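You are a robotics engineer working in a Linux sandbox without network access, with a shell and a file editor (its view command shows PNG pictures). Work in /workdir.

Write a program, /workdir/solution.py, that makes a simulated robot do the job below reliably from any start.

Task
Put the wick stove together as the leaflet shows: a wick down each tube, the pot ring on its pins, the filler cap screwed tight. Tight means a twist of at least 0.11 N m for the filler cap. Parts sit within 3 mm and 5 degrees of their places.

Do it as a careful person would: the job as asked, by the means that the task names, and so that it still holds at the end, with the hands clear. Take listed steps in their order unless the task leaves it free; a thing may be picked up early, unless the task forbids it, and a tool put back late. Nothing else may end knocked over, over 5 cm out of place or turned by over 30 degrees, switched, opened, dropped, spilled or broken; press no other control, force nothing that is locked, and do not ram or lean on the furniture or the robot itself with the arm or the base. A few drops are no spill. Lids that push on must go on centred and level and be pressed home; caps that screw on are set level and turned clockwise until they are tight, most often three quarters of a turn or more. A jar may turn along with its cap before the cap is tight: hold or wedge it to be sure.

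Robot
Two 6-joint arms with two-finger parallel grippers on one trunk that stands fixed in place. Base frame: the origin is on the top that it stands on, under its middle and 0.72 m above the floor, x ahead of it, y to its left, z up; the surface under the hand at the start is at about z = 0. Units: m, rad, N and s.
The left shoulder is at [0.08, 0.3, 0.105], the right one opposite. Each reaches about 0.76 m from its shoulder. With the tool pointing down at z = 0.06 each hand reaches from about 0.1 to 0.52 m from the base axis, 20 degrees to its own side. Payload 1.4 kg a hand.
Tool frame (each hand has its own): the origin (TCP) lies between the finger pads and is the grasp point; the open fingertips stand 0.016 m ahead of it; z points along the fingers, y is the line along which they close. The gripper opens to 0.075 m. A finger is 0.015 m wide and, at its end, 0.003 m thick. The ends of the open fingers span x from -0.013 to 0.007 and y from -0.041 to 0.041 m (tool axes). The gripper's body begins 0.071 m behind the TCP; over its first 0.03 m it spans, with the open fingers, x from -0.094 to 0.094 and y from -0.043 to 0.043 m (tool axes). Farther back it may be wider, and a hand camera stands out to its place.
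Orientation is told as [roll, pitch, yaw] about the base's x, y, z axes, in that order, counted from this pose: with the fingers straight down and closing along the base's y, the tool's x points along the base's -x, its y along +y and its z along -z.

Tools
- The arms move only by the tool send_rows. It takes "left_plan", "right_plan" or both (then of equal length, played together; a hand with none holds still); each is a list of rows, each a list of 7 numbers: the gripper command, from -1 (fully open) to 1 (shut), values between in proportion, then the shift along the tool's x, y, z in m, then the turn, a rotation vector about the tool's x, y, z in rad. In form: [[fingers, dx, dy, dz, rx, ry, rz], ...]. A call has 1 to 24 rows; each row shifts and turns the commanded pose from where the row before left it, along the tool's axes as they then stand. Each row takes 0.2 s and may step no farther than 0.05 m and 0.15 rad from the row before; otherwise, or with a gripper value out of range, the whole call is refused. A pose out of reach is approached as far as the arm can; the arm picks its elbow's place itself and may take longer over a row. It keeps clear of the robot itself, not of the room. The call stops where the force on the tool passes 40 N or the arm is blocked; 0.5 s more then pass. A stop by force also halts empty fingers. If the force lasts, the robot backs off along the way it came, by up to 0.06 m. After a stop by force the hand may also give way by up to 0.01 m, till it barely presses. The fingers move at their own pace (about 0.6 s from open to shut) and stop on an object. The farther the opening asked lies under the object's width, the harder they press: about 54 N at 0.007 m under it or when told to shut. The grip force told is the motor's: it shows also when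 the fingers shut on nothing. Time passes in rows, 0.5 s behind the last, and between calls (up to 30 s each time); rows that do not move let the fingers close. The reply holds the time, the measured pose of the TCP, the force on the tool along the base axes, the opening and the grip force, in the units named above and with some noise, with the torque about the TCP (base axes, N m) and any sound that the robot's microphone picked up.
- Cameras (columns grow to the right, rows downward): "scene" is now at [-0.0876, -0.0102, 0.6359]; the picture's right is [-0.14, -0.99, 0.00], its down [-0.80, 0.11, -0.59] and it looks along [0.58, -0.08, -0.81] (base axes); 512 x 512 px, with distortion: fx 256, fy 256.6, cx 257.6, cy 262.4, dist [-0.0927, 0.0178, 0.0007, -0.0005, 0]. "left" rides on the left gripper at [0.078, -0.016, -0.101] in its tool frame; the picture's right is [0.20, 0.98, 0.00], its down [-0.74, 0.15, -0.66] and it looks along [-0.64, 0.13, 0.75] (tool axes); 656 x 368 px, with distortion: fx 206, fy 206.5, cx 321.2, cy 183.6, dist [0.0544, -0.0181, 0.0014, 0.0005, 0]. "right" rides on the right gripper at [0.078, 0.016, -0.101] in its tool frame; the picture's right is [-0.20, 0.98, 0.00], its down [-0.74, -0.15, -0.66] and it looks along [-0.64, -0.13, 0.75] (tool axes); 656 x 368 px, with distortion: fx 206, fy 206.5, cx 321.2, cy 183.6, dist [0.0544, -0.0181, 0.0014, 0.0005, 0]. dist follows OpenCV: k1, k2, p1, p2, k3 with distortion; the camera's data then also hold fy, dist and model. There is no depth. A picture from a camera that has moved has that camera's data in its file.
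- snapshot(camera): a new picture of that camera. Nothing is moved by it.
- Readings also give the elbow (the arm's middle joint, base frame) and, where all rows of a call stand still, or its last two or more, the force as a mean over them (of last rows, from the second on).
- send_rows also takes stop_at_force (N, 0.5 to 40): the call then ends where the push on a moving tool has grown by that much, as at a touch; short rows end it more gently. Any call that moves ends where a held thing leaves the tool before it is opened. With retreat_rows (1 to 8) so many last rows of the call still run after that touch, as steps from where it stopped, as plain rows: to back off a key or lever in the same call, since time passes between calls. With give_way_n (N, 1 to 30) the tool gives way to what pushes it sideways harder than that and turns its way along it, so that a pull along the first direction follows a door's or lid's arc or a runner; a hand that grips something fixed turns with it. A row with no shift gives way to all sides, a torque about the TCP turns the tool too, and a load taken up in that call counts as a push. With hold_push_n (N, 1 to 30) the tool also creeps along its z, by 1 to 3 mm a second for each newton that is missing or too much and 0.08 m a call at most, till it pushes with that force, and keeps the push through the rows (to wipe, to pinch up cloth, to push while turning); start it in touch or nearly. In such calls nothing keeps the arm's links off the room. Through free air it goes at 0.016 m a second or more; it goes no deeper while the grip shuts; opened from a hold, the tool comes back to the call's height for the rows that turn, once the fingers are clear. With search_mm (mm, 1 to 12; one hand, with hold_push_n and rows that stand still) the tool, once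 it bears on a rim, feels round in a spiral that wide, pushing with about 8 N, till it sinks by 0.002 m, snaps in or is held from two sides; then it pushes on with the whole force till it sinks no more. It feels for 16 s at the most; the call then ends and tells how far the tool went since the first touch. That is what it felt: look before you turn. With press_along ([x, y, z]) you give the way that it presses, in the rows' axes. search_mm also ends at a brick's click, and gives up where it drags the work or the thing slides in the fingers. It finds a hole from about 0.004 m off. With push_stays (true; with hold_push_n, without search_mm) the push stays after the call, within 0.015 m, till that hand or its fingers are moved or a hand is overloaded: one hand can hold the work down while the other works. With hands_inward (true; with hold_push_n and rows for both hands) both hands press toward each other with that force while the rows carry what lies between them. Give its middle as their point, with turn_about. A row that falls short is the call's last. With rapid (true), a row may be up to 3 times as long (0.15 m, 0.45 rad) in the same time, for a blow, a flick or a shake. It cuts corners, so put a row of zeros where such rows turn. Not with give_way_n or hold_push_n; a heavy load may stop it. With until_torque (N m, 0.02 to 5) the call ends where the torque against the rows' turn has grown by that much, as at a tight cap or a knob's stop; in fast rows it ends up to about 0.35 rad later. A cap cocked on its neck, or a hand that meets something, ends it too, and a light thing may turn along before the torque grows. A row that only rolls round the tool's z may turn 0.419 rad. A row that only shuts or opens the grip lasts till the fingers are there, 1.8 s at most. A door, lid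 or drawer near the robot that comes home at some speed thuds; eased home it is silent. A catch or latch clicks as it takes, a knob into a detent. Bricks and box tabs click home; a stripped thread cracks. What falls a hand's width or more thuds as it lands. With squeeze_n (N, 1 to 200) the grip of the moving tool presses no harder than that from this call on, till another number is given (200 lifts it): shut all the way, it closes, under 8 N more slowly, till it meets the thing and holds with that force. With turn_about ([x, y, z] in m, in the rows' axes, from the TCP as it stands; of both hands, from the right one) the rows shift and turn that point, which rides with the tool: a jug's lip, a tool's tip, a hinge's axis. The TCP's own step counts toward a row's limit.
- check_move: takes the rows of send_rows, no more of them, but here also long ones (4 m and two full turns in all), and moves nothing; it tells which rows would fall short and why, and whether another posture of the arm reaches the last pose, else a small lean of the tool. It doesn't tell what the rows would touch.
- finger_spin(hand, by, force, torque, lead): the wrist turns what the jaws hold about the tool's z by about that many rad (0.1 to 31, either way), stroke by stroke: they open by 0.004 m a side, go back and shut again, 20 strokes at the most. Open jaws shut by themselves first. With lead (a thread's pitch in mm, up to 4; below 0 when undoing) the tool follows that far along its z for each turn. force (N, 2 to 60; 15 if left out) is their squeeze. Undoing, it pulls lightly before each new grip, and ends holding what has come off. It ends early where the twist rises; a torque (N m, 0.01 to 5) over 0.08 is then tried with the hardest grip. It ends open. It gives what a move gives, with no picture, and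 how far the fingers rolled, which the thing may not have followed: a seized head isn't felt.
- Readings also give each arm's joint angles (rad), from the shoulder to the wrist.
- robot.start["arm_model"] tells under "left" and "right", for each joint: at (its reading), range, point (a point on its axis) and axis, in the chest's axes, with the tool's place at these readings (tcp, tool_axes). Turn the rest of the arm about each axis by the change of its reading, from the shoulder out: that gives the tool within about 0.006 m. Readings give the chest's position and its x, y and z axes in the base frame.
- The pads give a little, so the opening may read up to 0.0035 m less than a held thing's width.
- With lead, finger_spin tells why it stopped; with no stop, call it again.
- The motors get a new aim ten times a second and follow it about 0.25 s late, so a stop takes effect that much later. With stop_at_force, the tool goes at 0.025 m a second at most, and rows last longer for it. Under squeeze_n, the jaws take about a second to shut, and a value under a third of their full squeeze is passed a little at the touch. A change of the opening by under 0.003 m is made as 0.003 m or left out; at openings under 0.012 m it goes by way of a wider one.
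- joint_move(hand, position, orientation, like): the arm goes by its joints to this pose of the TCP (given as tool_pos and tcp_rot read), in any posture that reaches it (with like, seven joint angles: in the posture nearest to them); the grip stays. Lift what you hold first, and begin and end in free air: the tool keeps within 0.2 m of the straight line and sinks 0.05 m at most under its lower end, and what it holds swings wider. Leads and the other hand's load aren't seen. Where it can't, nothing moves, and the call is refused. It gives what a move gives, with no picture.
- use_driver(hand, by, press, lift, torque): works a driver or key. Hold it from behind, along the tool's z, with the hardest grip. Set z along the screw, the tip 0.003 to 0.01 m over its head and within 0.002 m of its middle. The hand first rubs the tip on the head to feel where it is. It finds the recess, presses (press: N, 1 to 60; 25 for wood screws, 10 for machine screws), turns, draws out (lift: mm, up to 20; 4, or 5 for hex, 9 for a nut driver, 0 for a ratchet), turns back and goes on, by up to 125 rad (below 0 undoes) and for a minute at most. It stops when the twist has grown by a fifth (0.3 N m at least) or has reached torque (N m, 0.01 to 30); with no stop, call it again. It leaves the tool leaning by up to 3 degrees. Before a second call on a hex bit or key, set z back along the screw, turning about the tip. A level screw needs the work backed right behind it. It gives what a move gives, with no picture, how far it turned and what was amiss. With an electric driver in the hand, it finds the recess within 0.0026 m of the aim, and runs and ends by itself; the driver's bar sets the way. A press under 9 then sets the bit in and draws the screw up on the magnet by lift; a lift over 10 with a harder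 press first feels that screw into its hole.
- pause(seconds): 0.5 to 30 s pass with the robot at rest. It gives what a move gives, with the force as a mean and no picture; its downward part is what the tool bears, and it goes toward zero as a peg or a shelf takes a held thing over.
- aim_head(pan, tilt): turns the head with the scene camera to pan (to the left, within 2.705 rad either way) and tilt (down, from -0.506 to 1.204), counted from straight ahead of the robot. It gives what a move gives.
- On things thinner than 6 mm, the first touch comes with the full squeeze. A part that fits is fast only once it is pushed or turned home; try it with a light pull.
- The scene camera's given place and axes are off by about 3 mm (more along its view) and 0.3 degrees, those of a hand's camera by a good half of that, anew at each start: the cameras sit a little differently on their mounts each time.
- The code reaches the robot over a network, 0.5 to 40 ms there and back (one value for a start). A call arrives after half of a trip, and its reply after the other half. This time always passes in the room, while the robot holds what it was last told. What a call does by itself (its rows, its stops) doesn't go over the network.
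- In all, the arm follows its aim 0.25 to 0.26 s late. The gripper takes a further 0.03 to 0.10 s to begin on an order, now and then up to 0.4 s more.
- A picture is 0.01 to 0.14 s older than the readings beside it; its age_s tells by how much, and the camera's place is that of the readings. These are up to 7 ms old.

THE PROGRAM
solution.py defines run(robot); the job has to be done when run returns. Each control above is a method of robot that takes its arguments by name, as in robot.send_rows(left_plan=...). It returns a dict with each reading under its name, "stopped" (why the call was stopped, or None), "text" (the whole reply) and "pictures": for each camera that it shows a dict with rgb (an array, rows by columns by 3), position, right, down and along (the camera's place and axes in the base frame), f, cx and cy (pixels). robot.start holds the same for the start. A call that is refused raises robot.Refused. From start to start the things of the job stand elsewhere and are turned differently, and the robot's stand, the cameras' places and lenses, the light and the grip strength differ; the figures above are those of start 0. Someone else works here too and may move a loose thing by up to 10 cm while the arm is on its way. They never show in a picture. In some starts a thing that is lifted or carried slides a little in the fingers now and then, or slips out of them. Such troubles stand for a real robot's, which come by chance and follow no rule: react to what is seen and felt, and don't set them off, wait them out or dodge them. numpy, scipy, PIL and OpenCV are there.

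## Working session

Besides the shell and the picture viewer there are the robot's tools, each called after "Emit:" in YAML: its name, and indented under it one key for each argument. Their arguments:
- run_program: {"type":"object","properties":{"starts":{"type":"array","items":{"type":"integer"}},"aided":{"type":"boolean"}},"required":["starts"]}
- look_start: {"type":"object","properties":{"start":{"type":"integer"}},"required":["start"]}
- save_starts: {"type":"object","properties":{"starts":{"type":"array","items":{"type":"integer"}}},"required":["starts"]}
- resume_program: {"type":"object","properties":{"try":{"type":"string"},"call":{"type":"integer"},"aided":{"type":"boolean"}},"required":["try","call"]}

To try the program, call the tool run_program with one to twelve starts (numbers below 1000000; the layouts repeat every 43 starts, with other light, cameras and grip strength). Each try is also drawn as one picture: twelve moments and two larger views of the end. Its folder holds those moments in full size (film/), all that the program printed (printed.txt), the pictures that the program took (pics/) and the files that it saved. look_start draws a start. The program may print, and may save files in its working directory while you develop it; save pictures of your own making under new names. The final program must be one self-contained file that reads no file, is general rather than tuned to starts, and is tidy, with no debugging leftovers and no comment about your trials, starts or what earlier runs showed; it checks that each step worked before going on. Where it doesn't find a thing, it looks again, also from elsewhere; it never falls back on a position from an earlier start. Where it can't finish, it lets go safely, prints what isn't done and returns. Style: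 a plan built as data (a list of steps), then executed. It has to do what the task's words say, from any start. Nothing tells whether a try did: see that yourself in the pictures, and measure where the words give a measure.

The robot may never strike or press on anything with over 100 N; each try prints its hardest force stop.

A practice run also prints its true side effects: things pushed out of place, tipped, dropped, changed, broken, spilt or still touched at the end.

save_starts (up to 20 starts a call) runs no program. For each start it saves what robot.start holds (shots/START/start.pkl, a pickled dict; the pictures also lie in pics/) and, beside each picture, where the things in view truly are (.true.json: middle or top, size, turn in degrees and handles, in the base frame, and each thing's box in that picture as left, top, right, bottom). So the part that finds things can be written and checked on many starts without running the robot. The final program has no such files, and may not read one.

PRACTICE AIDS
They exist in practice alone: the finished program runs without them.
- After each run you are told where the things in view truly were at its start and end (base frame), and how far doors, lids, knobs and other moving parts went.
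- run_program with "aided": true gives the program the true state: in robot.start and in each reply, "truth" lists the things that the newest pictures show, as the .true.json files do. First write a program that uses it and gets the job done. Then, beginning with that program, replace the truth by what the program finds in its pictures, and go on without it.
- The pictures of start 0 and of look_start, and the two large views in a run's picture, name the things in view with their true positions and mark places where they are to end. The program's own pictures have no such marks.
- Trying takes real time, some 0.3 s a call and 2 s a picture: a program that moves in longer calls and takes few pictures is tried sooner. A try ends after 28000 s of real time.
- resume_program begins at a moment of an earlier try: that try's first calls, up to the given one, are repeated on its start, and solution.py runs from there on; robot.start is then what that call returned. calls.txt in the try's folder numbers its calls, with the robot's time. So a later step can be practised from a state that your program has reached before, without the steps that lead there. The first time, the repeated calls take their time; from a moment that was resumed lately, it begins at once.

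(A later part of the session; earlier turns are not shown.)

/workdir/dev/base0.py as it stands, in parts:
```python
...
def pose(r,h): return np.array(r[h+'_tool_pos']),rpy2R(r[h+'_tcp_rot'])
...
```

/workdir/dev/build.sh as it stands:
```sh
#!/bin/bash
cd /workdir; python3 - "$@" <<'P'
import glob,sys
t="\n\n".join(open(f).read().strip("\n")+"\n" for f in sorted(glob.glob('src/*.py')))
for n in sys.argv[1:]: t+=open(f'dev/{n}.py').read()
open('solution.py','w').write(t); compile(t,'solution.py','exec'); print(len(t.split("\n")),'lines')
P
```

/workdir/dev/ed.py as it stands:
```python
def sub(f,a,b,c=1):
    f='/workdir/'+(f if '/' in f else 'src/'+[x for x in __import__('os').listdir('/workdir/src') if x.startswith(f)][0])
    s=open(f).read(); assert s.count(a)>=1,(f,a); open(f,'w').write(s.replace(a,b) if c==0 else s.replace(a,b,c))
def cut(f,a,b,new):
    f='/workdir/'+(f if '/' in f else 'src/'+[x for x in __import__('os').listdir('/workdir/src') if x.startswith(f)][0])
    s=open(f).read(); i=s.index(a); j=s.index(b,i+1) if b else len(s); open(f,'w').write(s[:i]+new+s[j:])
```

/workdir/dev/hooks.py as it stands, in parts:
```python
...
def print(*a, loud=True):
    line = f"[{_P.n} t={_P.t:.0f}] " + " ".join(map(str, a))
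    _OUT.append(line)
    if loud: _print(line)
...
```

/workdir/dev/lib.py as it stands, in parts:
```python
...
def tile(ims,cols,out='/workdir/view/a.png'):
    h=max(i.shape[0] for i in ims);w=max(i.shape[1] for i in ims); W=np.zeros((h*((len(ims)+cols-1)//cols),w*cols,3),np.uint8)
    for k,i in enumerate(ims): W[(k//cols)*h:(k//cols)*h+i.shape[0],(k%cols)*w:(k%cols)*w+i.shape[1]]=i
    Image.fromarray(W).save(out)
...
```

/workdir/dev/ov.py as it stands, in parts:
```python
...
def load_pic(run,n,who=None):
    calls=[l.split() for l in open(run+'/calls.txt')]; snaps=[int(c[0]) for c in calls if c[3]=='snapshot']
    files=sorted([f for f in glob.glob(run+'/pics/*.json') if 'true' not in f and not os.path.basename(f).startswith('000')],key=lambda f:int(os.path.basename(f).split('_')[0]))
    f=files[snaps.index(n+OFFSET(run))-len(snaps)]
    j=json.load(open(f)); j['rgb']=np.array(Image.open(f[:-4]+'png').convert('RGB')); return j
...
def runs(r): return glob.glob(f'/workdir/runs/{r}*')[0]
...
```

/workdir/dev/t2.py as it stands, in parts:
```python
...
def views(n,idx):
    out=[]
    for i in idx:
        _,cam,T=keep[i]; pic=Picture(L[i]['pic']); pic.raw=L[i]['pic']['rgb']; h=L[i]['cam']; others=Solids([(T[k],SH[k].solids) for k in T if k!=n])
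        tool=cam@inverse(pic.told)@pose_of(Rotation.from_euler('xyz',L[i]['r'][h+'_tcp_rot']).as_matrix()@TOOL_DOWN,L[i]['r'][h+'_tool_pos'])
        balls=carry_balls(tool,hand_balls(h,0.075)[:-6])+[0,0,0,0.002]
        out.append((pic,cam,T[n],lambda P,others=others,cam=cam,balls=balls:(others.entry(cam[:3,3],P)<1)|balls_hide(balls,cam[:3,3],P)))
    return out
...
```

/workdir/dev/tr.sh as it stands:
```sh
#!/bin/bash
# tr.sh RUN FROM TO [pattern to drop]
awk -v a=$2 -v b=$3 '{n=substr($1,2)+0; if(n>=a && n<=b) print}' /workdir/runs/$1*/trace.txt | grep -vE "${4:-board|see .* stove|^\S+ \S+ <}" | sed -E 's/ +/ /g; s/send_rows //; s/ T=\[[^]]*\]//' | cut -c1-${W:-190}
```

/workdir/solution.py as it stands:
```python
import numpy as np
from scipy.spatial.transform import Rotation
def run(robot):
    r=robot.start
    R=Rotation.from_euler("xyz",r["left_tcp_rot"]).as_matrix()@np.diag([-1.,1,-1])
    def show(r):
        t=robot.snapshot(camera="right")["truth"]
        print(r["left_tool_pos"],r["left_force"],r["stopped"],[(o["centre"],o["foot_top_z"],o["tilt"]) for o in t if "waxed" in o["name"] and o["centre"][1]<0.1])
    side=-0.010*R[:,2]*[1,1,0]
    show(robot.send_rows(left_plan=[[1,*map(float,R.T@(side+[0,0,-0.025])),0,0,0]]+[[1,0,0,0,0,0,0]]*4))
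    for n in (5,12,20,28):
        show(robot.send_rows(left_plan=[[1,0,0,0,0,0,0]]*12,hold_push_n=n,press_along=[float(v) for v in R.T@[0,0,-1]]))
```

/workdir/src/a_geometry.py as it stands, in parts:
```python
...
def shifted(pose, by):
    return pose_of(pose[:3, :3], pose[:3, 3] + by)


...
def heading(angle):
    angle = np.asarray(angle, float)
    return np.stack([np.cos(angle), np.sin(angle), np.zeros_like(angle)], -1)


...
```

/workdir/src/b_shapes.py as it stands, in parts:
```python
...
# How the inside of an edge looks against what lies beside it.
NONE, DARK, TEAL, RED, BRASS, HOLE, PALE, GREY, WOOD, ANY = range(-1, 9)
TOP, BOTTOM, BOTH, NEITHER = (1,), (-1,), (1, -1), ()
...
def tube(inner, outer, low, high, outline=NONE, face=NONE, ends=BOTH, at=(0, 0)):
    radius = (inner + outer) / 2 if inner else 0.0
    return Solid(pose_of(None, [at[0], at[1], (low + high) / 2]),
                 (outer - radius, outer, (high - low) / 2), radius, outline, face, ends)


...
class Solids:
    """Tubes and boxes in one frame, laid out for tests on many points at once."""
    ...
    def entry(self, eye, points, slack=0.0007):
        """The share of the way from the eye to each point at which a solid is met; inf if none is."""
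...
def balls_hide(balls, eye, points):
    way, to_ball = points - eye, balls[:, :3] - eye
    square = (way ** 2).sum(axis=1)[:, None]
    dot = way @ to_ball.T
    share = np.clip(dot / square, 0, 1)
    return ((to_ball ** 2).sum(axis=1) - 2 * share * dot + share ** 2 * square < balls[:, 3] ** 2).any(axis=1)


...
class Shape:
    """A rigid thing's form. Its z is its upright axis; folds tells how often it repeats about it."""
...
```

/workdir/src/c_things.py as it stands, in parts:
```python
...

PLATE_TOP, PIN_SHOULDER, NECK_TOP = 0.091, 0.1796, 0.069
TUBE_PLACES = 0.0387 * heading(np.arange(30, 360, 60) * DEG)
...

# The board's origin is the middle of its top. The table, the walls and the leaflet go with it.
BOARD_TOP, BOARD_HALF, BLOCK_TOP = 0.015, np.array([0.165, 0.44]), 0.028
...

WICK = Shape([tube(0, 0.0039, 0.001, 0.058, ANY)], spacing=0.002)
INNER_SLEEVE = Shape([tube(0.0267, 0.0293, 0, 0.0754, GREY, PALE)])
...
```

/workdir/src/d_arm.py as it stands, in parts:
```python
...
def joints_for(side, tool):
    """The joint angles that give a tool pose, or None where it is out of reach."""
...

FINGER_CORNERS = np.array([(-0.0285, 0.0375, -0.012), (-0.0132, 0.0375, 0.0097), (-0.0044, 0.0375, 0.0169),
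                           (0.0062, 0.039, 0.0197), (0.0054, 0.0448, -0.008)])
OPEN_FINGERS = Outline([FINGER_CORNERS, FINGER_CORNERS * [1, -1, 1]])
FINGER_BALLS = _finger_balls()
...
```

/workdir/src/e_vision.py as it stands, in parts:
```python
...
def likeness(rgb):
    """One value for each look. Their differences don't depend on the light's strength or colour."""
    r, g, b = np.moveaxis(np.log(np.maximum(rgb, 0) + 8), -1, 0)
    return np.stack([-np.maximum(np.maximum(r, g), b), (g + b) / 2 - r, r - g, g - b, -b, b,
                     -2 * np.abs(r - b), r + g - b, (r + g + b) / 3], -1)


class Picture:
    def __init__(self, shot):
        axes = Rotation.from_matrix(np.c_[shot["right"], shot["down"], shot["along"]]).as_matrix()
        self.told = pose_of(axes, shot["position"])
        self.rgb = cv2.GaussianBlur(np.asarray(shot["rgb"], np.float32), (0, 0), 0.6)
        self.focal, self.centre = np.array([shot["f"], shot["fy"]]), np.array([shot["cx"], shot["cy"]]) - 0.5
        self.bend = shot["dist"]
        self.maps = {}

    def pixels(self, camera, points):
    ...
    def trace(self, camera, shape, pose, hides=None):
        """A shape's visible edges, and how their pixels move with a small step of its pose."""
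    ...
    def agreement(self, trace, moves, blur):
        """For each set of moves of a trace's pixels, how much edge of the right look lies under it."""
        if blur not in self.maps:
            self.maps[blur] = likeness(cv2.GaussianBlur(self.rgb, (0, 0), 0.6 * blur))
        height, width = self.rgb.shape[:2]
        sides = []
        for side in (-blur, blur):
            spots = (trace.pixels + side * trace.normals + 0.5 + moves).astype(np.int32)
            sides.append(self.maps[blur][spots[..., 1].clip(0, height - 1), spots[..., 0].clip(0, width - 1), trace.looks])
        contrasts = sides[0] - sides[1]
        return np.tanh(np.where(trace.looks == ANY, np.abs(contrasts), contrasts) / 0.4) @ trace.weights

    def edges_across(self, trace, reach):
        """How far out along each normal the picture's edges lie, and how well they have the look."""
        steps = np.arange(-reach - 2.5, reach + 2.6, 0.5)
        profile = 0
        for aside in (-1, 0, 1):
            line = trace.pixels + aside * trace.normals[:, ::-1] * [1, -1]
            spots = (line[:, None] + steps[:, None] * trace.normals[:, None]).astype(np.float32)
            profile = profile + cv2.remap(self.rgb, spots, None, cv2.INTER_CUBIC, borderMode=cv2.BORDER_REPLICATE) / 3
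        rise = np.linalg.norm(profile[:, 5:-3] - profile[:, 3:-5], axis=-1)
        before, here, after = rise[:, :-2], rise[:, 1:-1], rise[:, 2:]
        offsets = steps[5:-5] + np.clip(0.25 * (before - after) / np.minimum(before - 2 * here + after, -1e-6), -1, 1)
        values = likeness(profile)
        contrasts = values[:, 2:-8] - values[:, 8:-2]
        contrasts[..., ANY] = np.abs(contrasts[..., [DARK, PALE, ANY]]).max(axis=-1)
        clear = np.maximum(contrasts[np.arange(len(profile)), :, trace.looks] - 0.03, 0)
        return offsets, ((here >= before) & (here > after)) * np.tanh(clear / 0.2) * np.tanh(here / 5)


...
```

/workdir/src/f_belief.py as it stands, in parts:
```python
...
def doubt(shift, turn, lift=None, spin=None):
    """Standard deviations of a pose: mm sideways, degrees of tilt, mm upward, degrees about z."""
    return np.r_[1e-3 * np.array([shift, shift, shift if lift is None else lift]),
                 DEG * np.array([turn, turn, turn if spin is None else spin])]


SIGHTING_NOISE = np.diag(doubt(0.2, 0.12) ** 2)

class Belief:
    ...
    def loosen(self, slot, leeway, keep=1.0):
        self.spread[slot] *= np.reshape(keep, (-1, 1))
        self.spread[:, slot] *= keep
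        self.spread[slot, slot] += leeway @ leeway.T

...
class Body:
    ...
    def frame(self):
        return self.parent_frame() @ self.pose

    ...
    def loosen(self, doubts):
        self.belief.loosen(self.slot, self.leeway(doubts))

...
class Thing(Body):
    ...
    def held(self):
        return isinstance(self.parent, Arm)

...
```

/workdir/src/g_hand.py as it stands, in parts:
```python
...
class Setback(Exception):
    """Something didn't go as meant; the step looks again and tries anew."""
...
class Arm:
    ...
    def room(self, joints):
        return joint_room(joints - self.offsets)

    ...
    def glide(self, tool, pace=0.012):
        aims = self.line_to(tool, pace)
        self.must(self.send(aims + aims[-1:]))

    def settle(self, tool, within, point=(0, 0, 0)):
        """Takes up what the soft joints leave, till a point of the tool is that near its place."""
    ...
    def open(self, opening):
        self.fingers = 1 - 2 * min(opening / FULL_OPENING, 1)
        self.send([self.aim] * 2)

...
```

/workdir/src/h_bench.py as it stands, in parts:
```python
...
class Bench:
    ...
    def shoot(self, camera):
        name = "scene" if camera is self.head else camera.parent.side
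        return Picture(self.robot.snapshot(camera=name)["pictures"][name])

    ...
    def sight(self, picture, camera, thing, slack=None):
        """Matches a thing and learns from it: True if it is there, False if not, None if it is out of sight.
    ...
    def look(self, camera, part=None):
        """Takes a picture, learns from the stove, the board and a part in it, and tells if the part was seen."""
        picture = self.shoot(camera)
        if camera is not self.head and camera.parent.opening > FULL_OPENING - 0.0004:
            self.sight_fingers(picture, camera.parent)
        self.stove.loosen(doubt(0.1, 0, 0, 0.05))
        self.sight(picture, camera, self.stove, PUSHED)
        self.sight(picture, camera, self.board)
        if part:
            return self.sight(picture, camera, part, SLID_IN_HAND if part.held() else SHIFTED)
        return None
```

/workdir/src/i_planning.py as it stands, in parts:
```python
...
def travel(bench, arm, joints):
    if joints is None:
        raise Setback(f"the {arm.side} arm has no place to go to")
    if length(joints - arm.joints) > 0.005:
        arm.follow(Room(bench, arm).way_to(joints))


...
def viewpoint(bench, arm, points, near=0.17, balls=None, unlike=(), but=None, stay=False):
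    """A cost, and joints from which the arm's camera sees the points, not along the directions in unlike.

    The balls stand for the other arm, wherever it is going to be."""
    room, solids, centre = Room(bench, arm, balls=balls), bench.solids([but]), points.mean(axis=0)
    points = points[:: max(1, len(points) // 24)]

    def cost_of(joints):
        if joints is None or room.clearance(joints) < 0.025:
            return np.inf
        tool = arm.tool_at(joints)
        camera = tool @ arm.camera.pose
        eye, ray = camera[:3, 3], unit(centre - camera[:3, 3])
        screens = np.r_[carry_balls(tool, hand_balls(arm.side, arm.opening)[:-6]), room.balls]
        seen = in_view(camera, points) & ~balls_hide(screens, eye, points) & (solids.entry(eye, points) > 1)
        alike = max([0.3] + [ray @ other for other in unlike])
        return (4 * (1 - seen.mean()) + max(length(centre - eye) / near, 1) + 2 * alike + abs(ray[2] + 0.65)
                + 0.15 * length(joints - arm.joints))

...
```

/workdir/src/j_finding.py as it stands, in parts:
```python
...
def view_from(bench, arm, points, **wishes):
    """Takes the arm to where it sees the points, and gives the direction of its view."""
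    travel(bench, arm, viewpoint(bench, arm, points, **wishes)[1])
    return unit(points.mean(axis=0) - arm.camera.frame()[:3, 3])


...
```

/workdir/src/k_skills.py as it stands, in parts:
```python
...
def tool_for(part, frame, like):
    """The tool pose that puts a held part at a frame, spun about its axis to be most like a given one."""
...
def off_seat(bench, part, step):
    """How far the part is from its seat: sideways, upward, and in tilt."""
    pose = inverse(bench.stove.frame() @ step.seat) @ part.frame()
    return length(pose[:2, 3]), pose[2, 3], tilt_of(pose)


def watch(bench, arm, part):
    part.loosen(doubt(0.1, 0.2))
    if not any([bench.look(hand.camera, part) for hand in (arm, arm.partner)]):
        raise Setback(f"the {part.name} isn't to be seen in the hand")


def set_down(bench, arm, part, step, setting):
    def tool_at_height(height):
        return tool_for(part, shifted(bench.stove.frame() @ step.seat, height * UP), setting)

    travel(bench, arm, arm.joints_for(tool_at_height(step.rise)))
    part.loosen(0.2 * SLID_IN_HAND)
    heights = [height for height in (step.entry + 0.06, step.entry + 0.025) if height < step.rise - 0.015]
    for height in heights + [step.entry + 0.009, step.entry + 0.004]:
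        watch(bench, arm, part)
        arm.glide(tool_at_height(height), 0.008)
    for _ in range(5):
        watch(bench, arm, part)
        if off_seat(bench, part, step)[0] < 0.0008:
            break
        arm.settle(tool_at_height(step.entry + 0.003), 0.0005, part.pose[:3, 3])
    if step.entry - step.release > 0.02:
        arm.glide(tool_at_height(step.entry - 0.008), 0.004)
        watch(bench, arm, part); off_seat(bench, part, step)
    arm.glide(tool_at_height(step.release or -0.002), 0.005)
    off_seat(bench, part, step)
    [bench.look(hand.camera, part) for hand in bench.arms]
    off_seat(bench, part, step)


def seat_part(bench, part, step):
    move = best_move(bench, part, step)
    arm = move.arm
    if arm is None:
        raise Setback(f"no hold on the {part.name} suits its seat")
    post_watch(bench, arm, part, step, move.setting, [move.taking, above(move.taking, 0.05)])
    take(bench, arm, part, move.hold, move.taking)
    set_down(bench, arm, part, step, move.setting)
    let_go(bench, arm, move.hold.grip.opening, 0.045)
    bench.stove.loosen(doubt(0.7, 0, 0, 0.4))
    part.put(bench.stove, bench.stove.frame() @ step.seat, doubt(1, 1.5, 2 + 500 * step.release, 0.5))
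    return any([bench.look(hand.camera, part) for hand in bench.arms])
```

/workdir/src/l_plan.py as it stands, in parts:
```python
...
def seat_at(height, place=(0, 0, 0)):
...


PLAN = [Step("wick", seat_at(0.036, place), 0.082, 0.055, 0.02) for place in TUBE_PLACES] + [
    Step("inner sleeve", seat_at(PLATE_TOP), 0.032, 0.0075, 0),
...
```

View /workdir/view/a.png

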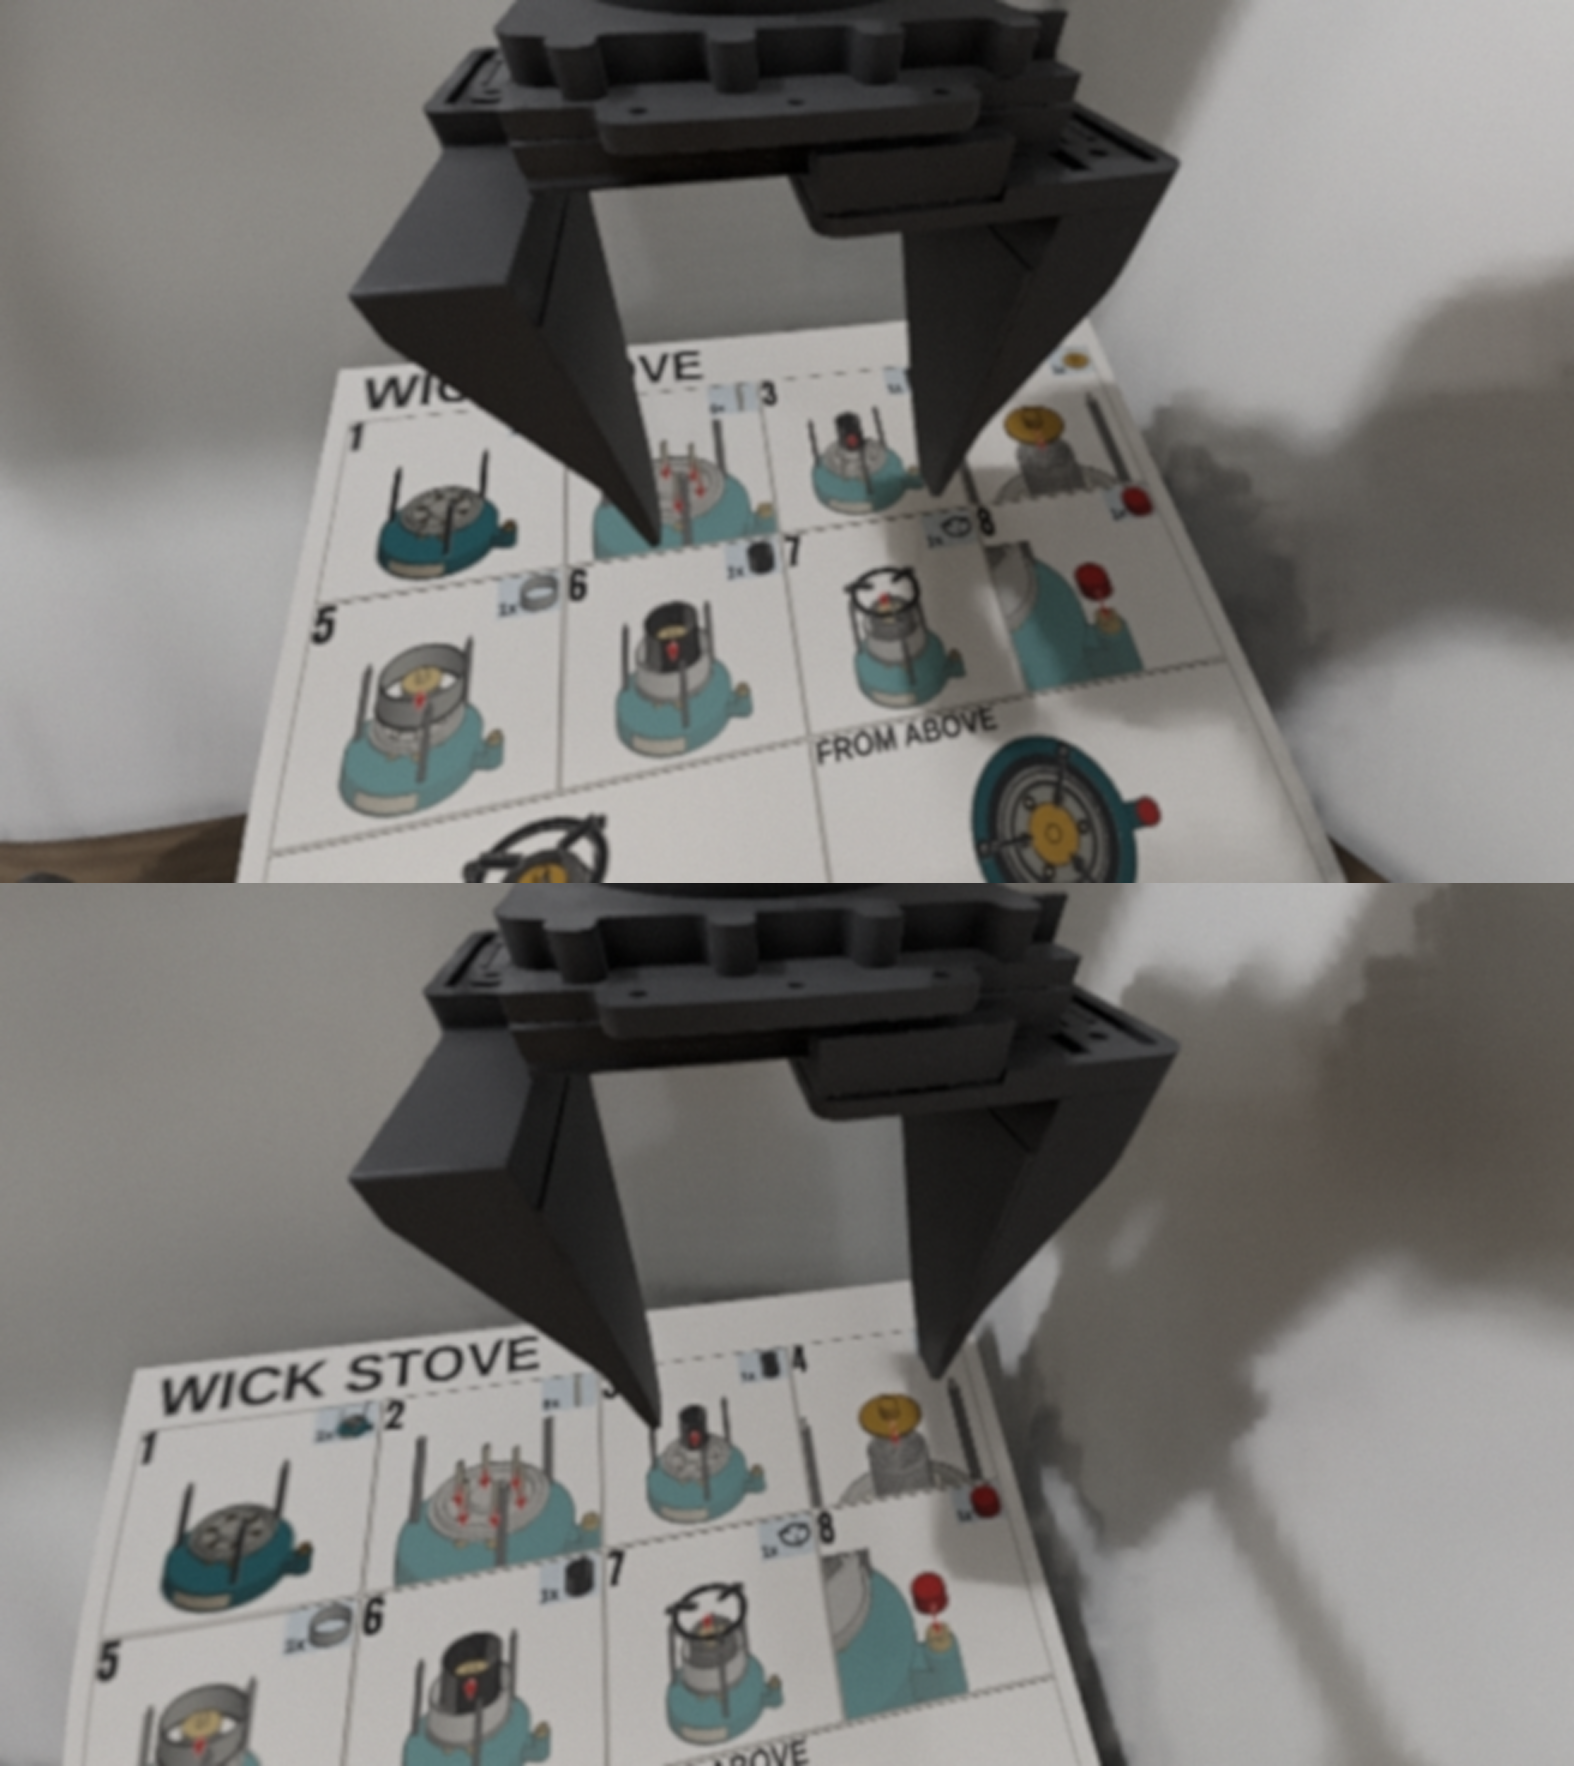

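```bash
cd /workdir && python3 - <<'E'
import sys; sys.path.insert(0,'dev')
from ed import *
cut('d_','FINGER_CORNERS = ','OPEN_FINGERS','''FINGER_CORNERS = np.array([(-0.0278, 0.0375, -0.012), (-0.0087, 0.0375, 0.0135), (-0.0023, 0.0375, 0.0165),
                           (0.0065, 0.0388, 0.0188), (0.0061, 0.0441, -0.008)])
''')
cut('c_','PLATE_TOP, PIN','# The board','''PLATE_TOP, PIN_SHOULDER, NECK_TOP = 0.0912, 0.1802, 0.0675
TUBE_PLACES = 0.039 * heading(np.arange(30, 360, 60) * DEG)
POST_BEARINGS = np.array([90, -30, -150]) * DEG
POST_PLACES = 0.09 * heading(POST_BEARINGS)
NECK_PLACE = np.array([0.0, -0.1276, 0.0])

STOVE = Shape([tube(0, 0.1016, 0.0058, 0.047, TEAL),
               tube(0, 0.045, 0.047, 0.0858),
               tube(0, 0.0708, 0.0858, PLATE_TOP, GREY),
               tube(0, 0.0242, 0.09, 0.0989, face=ANY, ends=TOP),
               tube(0.0535, 0.0615, 0.09, 0.097),
               box((-0.012, 0.012), (-0.125, -0.1), (0.02, 0.046)),
               tube(0, 0.0145, 0.025, 0.061, TEAL, ends=NEITHER, at=NECK_PLACE),
               tube(0.0065, 0.0104, 0.061, NECK_TOP, BRASS, BRASS, TOP, NECK_PLACE)]
              + [tube(0, 0.0063, 0.089, PLATE_TOP + 0.0002, face=HOLE, ends=TOP, at=place) for place in TUBE_PLACES]
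              + [tube(0, 0.0058, 0.047, PIN_SHOULDER, DARK, ends=TOP, at=place) for place in POST_PLACES]
              + [tube(0, 0.003, PIN_SHOULDER + 0.003, 0.191, ANY, ends=NEITHER, at=place) for place in POST_PLACES], folds=1)

''')
sub('b_','NONE, DARK, TEAL, RED, BRASS, HOLE, PALE, GREY, WOOD, ANY = range(-1, 9)','NONE, DARK, TEAL, RED, BRASS, HOLE, PALE, GREY, WOOD, ANY, CORD = range(-1, 10)')
sub('c_','tube(0, 0.0039, 0.001, 0.058, ANY)','tube(0, 0.0039, 0.001, 0.058, CORD)')
sub('e_','r + g - b, (r + g + b) / 3], -1)','r + g - b, (r + g + b) / 3, (r + g + b) / 3], -1)')
sub('e_','np.where(trace.looks == ANY, np.abs(contrasts), contrasts)','np.where(trace.looks >= ANY, np.abs(contrasts), contrasts)')
sub('e_','''        clear = np.maximum(contrasts[''','''        contrasts[..., CORD] = contrasts[..., ANY] * np.interp(values[:, 2:-8, CORD] - self.level, [-0.9, -0.5], [0, 1])
        clear = np.maximum(contrasts[''')
sub('e_','''        self.maps = {}
''','''        self.level, self.maps = np.median(likeness(self.rgb[::4, ::4])[..., CORD]), {}
''')
sub('h_','''            return self.sight(picture, camera, part, SLID_IN_HAND if part.held() else SHIFTED)
''','''            slack = SHIFTED if not part.held() else SLID_IN_HAND if part.parent is camera.parent else None
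            return self.sight(picture, camera, part, slack)
''')
sub('f_','doubt(0.2, 0.12)','doubt(0.25, 0.18)')
sub('i_','''        alike = max(''','''        behind = eye + 2.5 * (points - eye)
        busy = balls_hide(room.balls, eye, behind) | (posts.entry(eye, behind) < 1)
        alike = max(''')
sub('i_','return (4 * (1 - seen.mean()) + max(','return (4 * (1 - seen.mean()) + busy.mean() + max(')
sub('i_','''    points = points[::''','''    posts = Solids([(bench.stove.frame(), [tube(0, 0.014, 0.05, 0.195, at=place) for place in POST_PLACES])])
    points = points[::''')
sub('l_','Step("wick", seat_at(0.036, place), 0.082, 0.055, 0.02)','Step("wick", seat_at(0.05, place), 0.068, 0.041, 0.008)')
cut('k_','def set_down','def seat_part','''def set_down(bench, arm, part, step, setting):
    def tool_at_height(height):
        return tool_for(part, shifted(bench.stove.frame() @ step.seat, height * UP), setting)

    def line_up():
        for _ in range(4):
            watch(bench, arm, part)
            if off_seat(bench, part, step)[0] < 0.001:
                return
            arm.settle(tool_at_height(step.entry + 0.004), 0.0006, part.pose[:3, 3])

    def goes_in():
        for height in ([step.entry - 0.008] if step.entry > 0.02 else []) + [step.release]:
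            for _ in range(2):
                if off_seat(bench, part, step)[1] > height + 0.001:
                    arm.glide(tool_at_height(height or -0.002), 0.005)
            if off_seat(bench, part, step)[1] > height + 0.003:
                return False
        return True

    travel(bench, arm, arm.joints_for(tool_at_height(step.rise)))
    part.loosen(0.2 * SLID_IN_HAND)
    heights = [height for height in (step.entry + 0.06, step.entry + 0.025) if height < step.rise - 0.015]
    for height in heights + [step.entry + 0.009, step.entry + 0.004]:
        watch(bench, arm, part)
        arm.glide(tool_at_height(height), 0.008)
    for _ in range(3):
        line_up()
        if goes_in():
            return
        arm.glide(tool_at_height(step.entry + 0.006), 0.005)
        part.loosen(SLID_IN_HAND)
    raise Setback(f"the {part.name} doesn't go into its seat")


''')
sub('k_','doubt(1, 1.5, 2 + 500 * step.release, 0.5))\n    return any([bench.look(hand.camera, part) for hand in bench.arms])','doubt(1, 1.5, 2, 0.5))\n    seen = any([bench.look(hand.camera, part) for hand in bench.arms])\n    off_seat(bench, part, step)\n    return seen')
E
cat > dev/leaf.py <<'E'


_survey = survey
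def survey(bench):
    _survey(bench); arm = bench.arms[1]; home = arm.joints; views = []
    for y in (-0.33, -0.35, -0.44):
        pts = np.array([0.678, y, 0.2]) + [-0.035, 0, 0.02] + 0.02 * RANDOM.normal(size=(20, 3)) * [0, 1, 0.5]
        views.append(view_from(bench, arm, pts, near=0.085)); bench.shoot(arm.camera)
    travel(bench, arm, home)
E
dev/build.sh aid leaf hooks
```

```text
1468 lines
```

Emit:
run_program:
  starts: [3]
  aided: true

```text
start 3: the program ran to its end; ended at 154 s after 112 calls; force stops 0; side effects: ks wick is still touched; picture: runs/015_start3/film.png
truly, at the start (base frame, m): waxed wick middle [0.3, 0.195, 0.044], turned -90.0 degrees; waxed wick middle [0.34, 0.195, 0.044], turned -90.0 degrees; waxed wick middle [0.38, 0.195, 0.044], turned -90.0 degrees; waxed wick middle [0.3, 0.155, 0.044], turned -90.0 degrees; waxed wick middle [0.34, 0.155, 0.044], turned -90.0 degrees; waxed wick middle [0.38, 0.155, 0.044], turned -90.0 degrees; inner sleeve middle [0.522, 0.166, 0.053], turned -168.0 degrees; outer sleeve middle [0.203, 0.351, 0.055], turned 36.0 degrees; wind shield middle [0.452, 0.345, 0.043], turned -105.0 degrees; flame spreader middle [0.204, -0.363, 0.028], turned 59.0 degrees; pot ring middle [0.42, -0.336, 0.039], turned -90.0 degrees; filler cap middle [0.295, -0.246, 0.024], turned -96.0 degrees; wick stove leaflet middle [0.628, -0.29, 0.133], turned -90.0 degrees; stove tank middle [0.315, -0.041, 0.111], turned -90.0 degrees; wick board middle [0.36, -0.03, 0.022], turned -90.0 degrees
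truly, at the end (base frame, m): waxed wick middle [0.349, -0.001, 0.094], turned -79.0 degrees; waxed wick middle [0.34, 0.195, 0.044], turned -90.0 degrees; waxed wick middle [0.38, 0.195, 0.044], turned -90.0 degrees; waxed wick middle [0.313, 0.019, 0.134], turned -149.0 degrees; waxed wick middle [0.34, 0.155, 0.044], turned -90.0 degrees; waxed wick middle [0.38, 0.155, 0.044], turned -90.0 degrees; inner sleeve middle [0.522, 0.166, 0.053], turned -168.0 degrees; outer sleeve middle [0.203, 0.351, 0.055], turned 36.0 degrees; wind shield middle [0.452, 0.345, 0.043], turned -105.0 degrees; flame spreader middle [0.204, -0.363, 0.028], turned 59.0 degrees; pot ring middle [0.42, -0.336, 0.039], turned -90.0 degrees; filler cap middle [0.295, -0.246, 0.024], turned -96.0 degrees; stove tank middle [0.315, -0.04, 0.111], turned -90.0 degrees; wick board middle [0.36, -0.03, 0.022], turned -90.0 degrees; wick stove leaflet middle [0.628, -0.29, 0.133], turned -90.0 degrees
[112 t=154] setback: the left arm stopped: fell behind
[112 t=154] finished; cpu 17
```

```bash
cd /workdir && dev/tr.sh 015 70 130 | head -70; cat > dev/t.py <<'E'
from ov import *
run=runs('015'); n=[int(l.split()[0]) for l in open(run+'/calls.txt') if 'snapshot' in l][11:14]; print(n)
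tile([cv2.resize(load_pic(run,k)['rgb'][::-1,::-1],None,fx=2,fy=2,interpolation=cv2.INTER_CUBIC) for k in n[:2]],1)
E
python3 dev/t.py
```

```text
[70 t=107] see left wick: True 0.94/26 0.95/25 moved 0.1mm 0.1deg | err [-0.3 -0.2 0.5] tilt 0/0 z [0.015, 0.073]
[71 t=109] left rows=5 p=[0.2986 0.1568 0.0746] F=[-0.3, 0.0, 0.2] w=0.0198 g=0.1 
[72 t=110] left rows=3 p=[0.2984 0.1562 0.0736] F=[0.6, 0.9, 1.1] w=0.0198 g=0.0 
[73 t=112] left rows=3 p=[0.2985 0.156 0.0731] F=[1.0, 0.8, 0.2] w=0.0198 g=0.0 
[74 t=114] left rows=4 p=[0.2985 0.1549 0.0726] F=[1.2, -0.3, 0.6] w=0.0068 g=45.7 {'squeeze_n': 20} 
[75 t=116] left rows=6 p=[0.2988 0.1553 0.1166] F=[0.2, 0.8, -1.2] w=0.0068 g=45.6 
[76 t=116] see left wick: True 0.97/32 0.97/33 moved 3.7mm 4.0deg | err [ 1. -0.2 -1.7] tilt 4/1 z [0.059, 0.117]
[76 t=116] > set_down left wick wick 
[77 t=120] left rows=19 p=[0.3149 0.0245 0.1955] F=[-1.5, 1.2, -1.0] w=0.0068 g=45.9 
[78 t=120] see left wick: True 0.88/33 0.89/33 moved 0.3mm 0.2deg | err [-0.1 -0.9 -0.8] tilt 1/5 z [0.136, 0.195]
[79 t=120] see right wick: True 0.82/33 moved 2.6mm 0.4deg | err [-0.5 0.7 1.1] tilt 0/5 z [0.136, 0.195]
[80 t=123] left rows=5 p=[0.3122 0.0199 0.1715] F=[1.9, -0.5, 1.2] w=0.0068 g=46.3 
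[81 t=123] see left wick: True 0.87/34 0.79/41 moved 0.1mm 0.3deg | err [-0.4 0.7 0.6] tilt 1/6 z [0.112, 0.17]
[82 t=123] see right wick: True 0.66/29 moved 0.1mm 0.0deg | err [-0.4 0.7 0.6] tilt 1/6 z [0.112, 0.17]
[83 t=124] left rows=3 p=[0.3116 0.0192 0.1692] F=[0.3, -0.5, -0.2] w=0.0068 g=46.1 
[84 t=124] see left wick: True 0.87/34 0.79/39 moved 0.0mm 0.1deg | err [0. 1.6 0.2] tilt 0/5 z [0.109, 0.168]
[85 t=124] see right wick: True 0.72/29 moved 0.2mm 0.2deg | err [0.2 1.6 0.2] tilt 0/5 z [0.109, 0.168]
[85 t=124] off_seat wick: side 1.0 up 44.7 tilt 0.4
[85 t=124] off_seat wick: side 1.0 up 44.7 tilt 0.4
[86 t=126] left rows=5 p=[0.3127 0.0193 0.1575] F=[-0.7, 1.1, -0.8] w=0.0068 g=46.5 
[86 t=126] off_seat wick: side 0.6 up 33.0 tilt 0.1
[86 t=126] off_seat wick: side 0.6 up 33.0 tilt 0.1
[86 t=126] off_seat wick: side 0.6 up 33.0 tilt 0.1
[87 t=128] left rows=8 p=[0.3119 0.0197 0.1399] F=[0.9, -0.8, 2.8] w=0.0068 g=46.5 
[87 t=128] off_seat wick: side 0.9 up 15.5 tilt 1.1
[88 t=130] left rows=4 p=[0.3127 0.0202 0.1391] F=[1.2, 0.2, 5.4] w=0.0068 g=46.7 
[88 t=130] off_seat wick: side 0.8 up 14.7 tilt 1.1
[89 t=132] left rows=9 p=[0.314 0.0178 0.144 ] F=[-1.6, 2.1, -7.6] w=0.0068 g=46.3 
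[90 t=132] see left wick: True 0.88/14 0.91/14 moved 9.1mm 8.8deg | err [-0.3 -2.4 -4.4] tilt 7/5 z [0.083, 0.142]
[91 t=132] see right wick: True 0.58/10 moved 1.9mm 1.8deg | err [-0.7 -1.5 -4.4] tilt 5/5 z [0.084, 0.142]
[91 t=132] off_seat wick: side 5.2 up 13.2 tilt 5.4
[92 t=134] left rows=5 p=[0.3097 0.0193 0.1893] F=[1.3, 2.0, -0.8] w=0.0068 g=46.5 
[93 t=135] left rows=4 p=[0.3136 0.0172 0.1761] F=[-0.5, 1.3, -0.8] w=0.0068 g=46.6 
[94 t=137] left rows=3 p=[0.3136 0.0172 0.1761] F=[-0.1, -0.1, 0.6] w=0.0068 g=46.2 
[95 t=138] left rows=3 p=[0.3141 0.0179 0.1745] F=[-0.4, -0.4, 0.4] w=0.0068 g=46.2 
[96 t=138] see left wick: True 0.87/34 0.93/33 moved 1.4mm 1.4deg | err [-0.4 2.3 -3.6] tilt 1/10 z [0.115, 0.174]
[97 t=138] see right wick: True 0.64/32 moved 1.2mm 0.6deg | err [-0.2 1.4 -4.6] tilt 1/10 z [0.115, 0.174]
[97 t=138] off_seat wick: side 1.1 up 44.9 tilt 1.1
[98 t=140] left rows=3 p=[0.3139 0.0177 0.1745] F=[0.4, -0.1, 0.0] w=0.0068 g=46.7 
[99 t=141] left rows=3 p=[0.3127 0.018 0.1729] F=[0.8, -1.8, -0.6] w=0.0068 g=46.4 
[100 t=142] left rows=3 p=[0.3149 0.0193 0.1739] F=[0.6, -0.7, -1.2] w=0.0068 g=46.3 
[101 t=143] left rows=3 p=[0.3144 0.0188 0.174 ] F=[-0.9, 0.4, -1.2] w=0.0068 g=46.6 
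[102 t=143] see left wick: True 0.86/32 0.92/33 moved 0.1mm 0.3deg | err [ 0.1 1.5 -5. ] tilt 1/9 z [0.114, 0.173]
[103 t=143] see right wick: True 0.68/32 moved 0.2mm 0.1deg | err [ 0. 1.4 -5. ] tilt 1/9 z [0.114, 0.173]
[103 t=143] off_seat wick: side 1.3 up 44.5 tilt 0.6
[104 t=144] left rows=3 p=[0.314 0.0187 0.1747] F=[2.8, -4.1, 2.0] w=0.0068 g=46.8 
[105 t=146] left rows=3 p=[0.314 0.0187 0.1744] F=[0.6, -0.3, 0.7] w=0.0068 g=46.4 
[106 t=147] left rows=3 p=[0.3132 0.018 0.1746] F=[1.1, -0.7, -1.0] w=0.0068 g=46.1 
[107 t=147] see left wick: True 0.86/32 0.92/32 moved 0.1mm 0.2deg | err [-0.7 1. -4.4] tilt 1/9 z [0.115, 0.173]
[108 t=147] see right wick: True 0.60/32 moved 0.2mm 0.2deg | err [-0.5 0.8 -4.6] tilt 1/9 z [0.115, 0.173]
[108 t=147] off_seat wick: side 0.7 up 44.9 tilt 0.6
[108 t=147] off_seat wick: side 0.7 up 44.9 tilt 0.6
[109 t=149] left rows=5 p=[0.312 0.0186 0.1651] F=[-0.5, -1.7, 1.3] w=0.0068 g=46.4 
[109 t=149] off_seat wick: side 1.6 up 35.4 tilt 0.4
[110 t=150] left rows=3 p=[0.3124 0.0184 0.1642] F=[0.7, -1.4, 0.8] w=0.0068 g=46.7 
[110 t=150] off_seat wick: side 0.7 up 34.5 tilt 0.2
[110 t=150] off_seat wick: side 0.7 up 34.5 tilt 0.2
[111 t=152] left rows=8 p=[0.311 0.0201 0.1629] F=[0.1, -0.2, 10.4] w=0.0068 g=46.6 
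[111 t=152] off_seat wick: side 0.8 up 33.3 tilt 2.7
[112 t=154] left rows=8 p=[0.3115 0.0194 0.1615] F=[-2.2, 1.1, 19.2] w=0.0068 g=46.0 
[112 t=154] setback: the left arm stopped: fell behind
[112 t=154] left errors [-2.5 -1.7 2.6] [ 0.2 -0.6 0. ] [-0.02 0.6 0.14 -0.34 0.01 -4.93] cam [ 0.0799 -0.0167 -0.1011]
[112 t=154] right errors [-1.4 -4. -0.4] [-0.2 -1.2 0. ] [ 0.43 0.58 0.05 -0.21 1.08 7.1 ] cam [ 0.0756 0.017 -0.1001]
[112 t=154] stove [0. 0. 0.] [0. 0. 0.]
[112 t=154] wick [34.1 19.7 50. ] [ 0.5 -0.2 0. ]
[112 t=154] wick [ 0. 37.5 81.8] [ -1.1 -2.7 -59.1]
[112 t=154] wick [ 25.2 214.7 0. ] [-0. 0. 0.]
[112 t=154] wick [ 25.2 174.7 0. ] [-0. 0. 0.]
[112 t=154] wick [ 65.2 214.6 0. ] [-0. 0. 0.]
[112 t=154] wick [ 65.2 174.6 0. ] [-0. 0. 0.]
[27, 29, 31]
```

View /workdir/view/a.png

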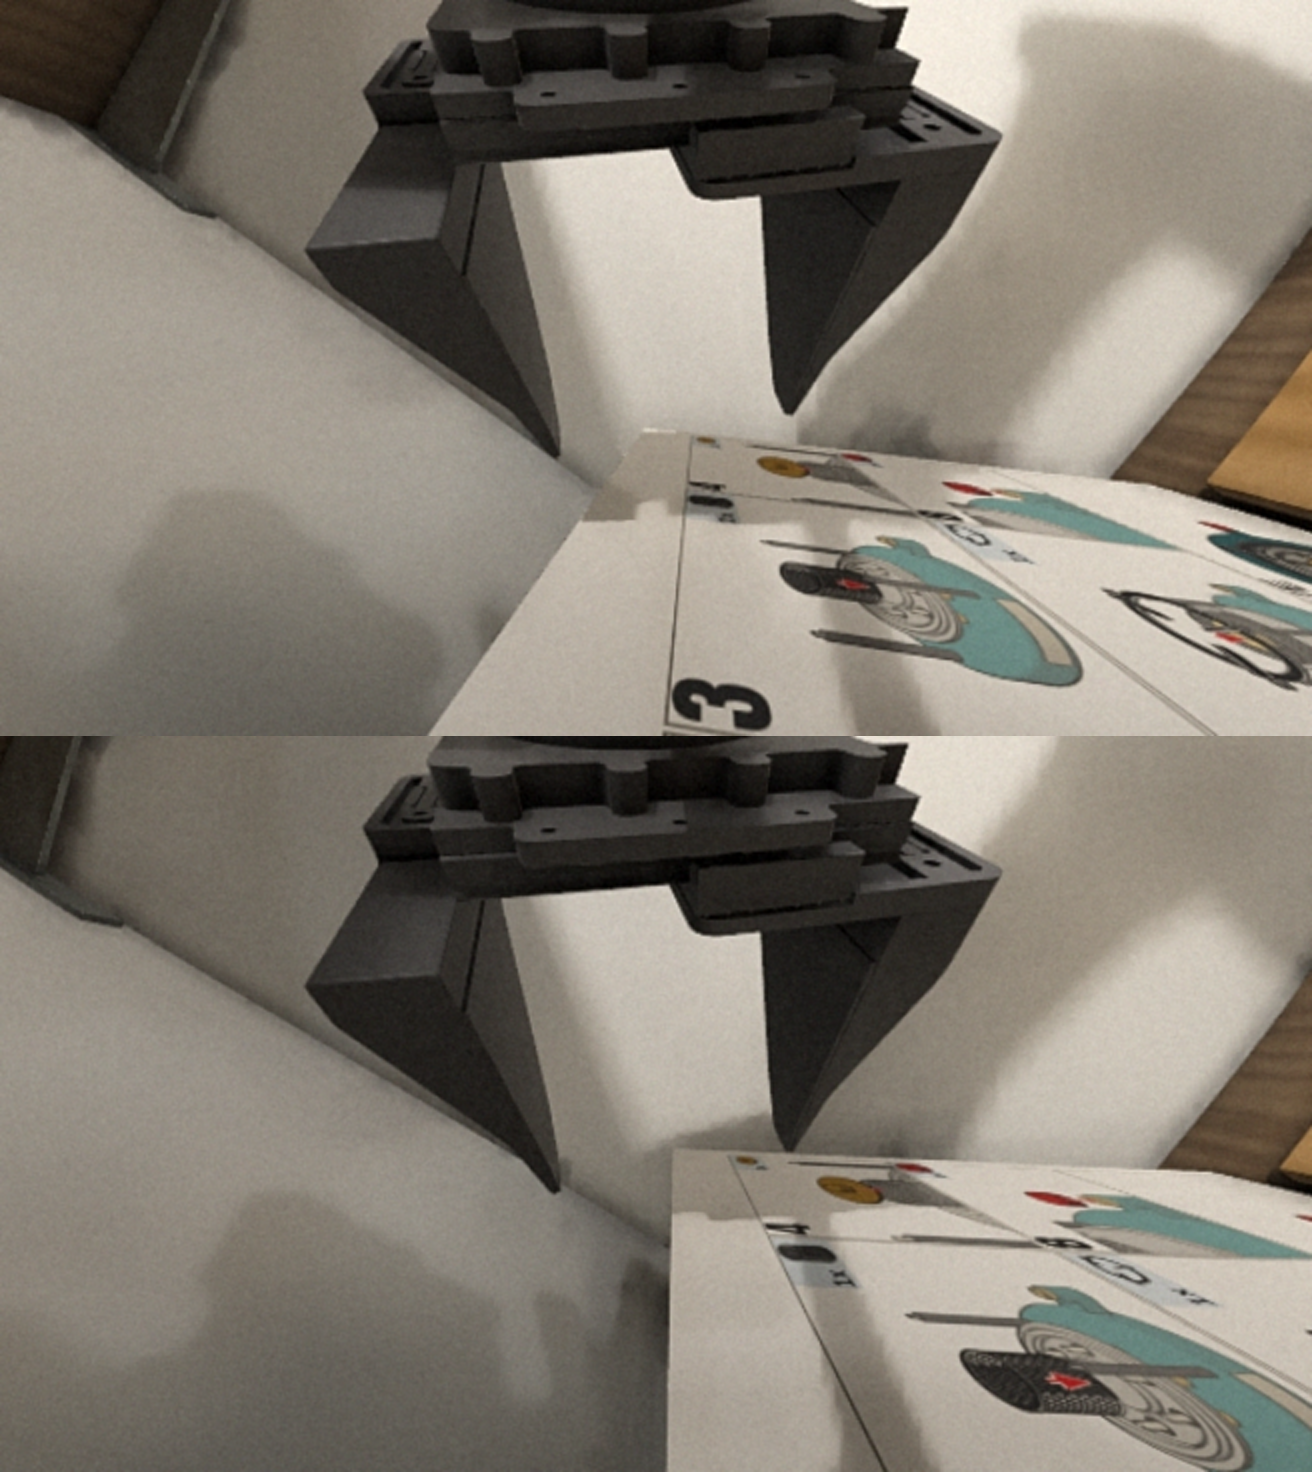

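```bash
cd /workdir && RAW=1 C=4 O=360 S=80 python3 dev/ov.py 015 wick 76 79 84 85
```

```text
(no output)
```

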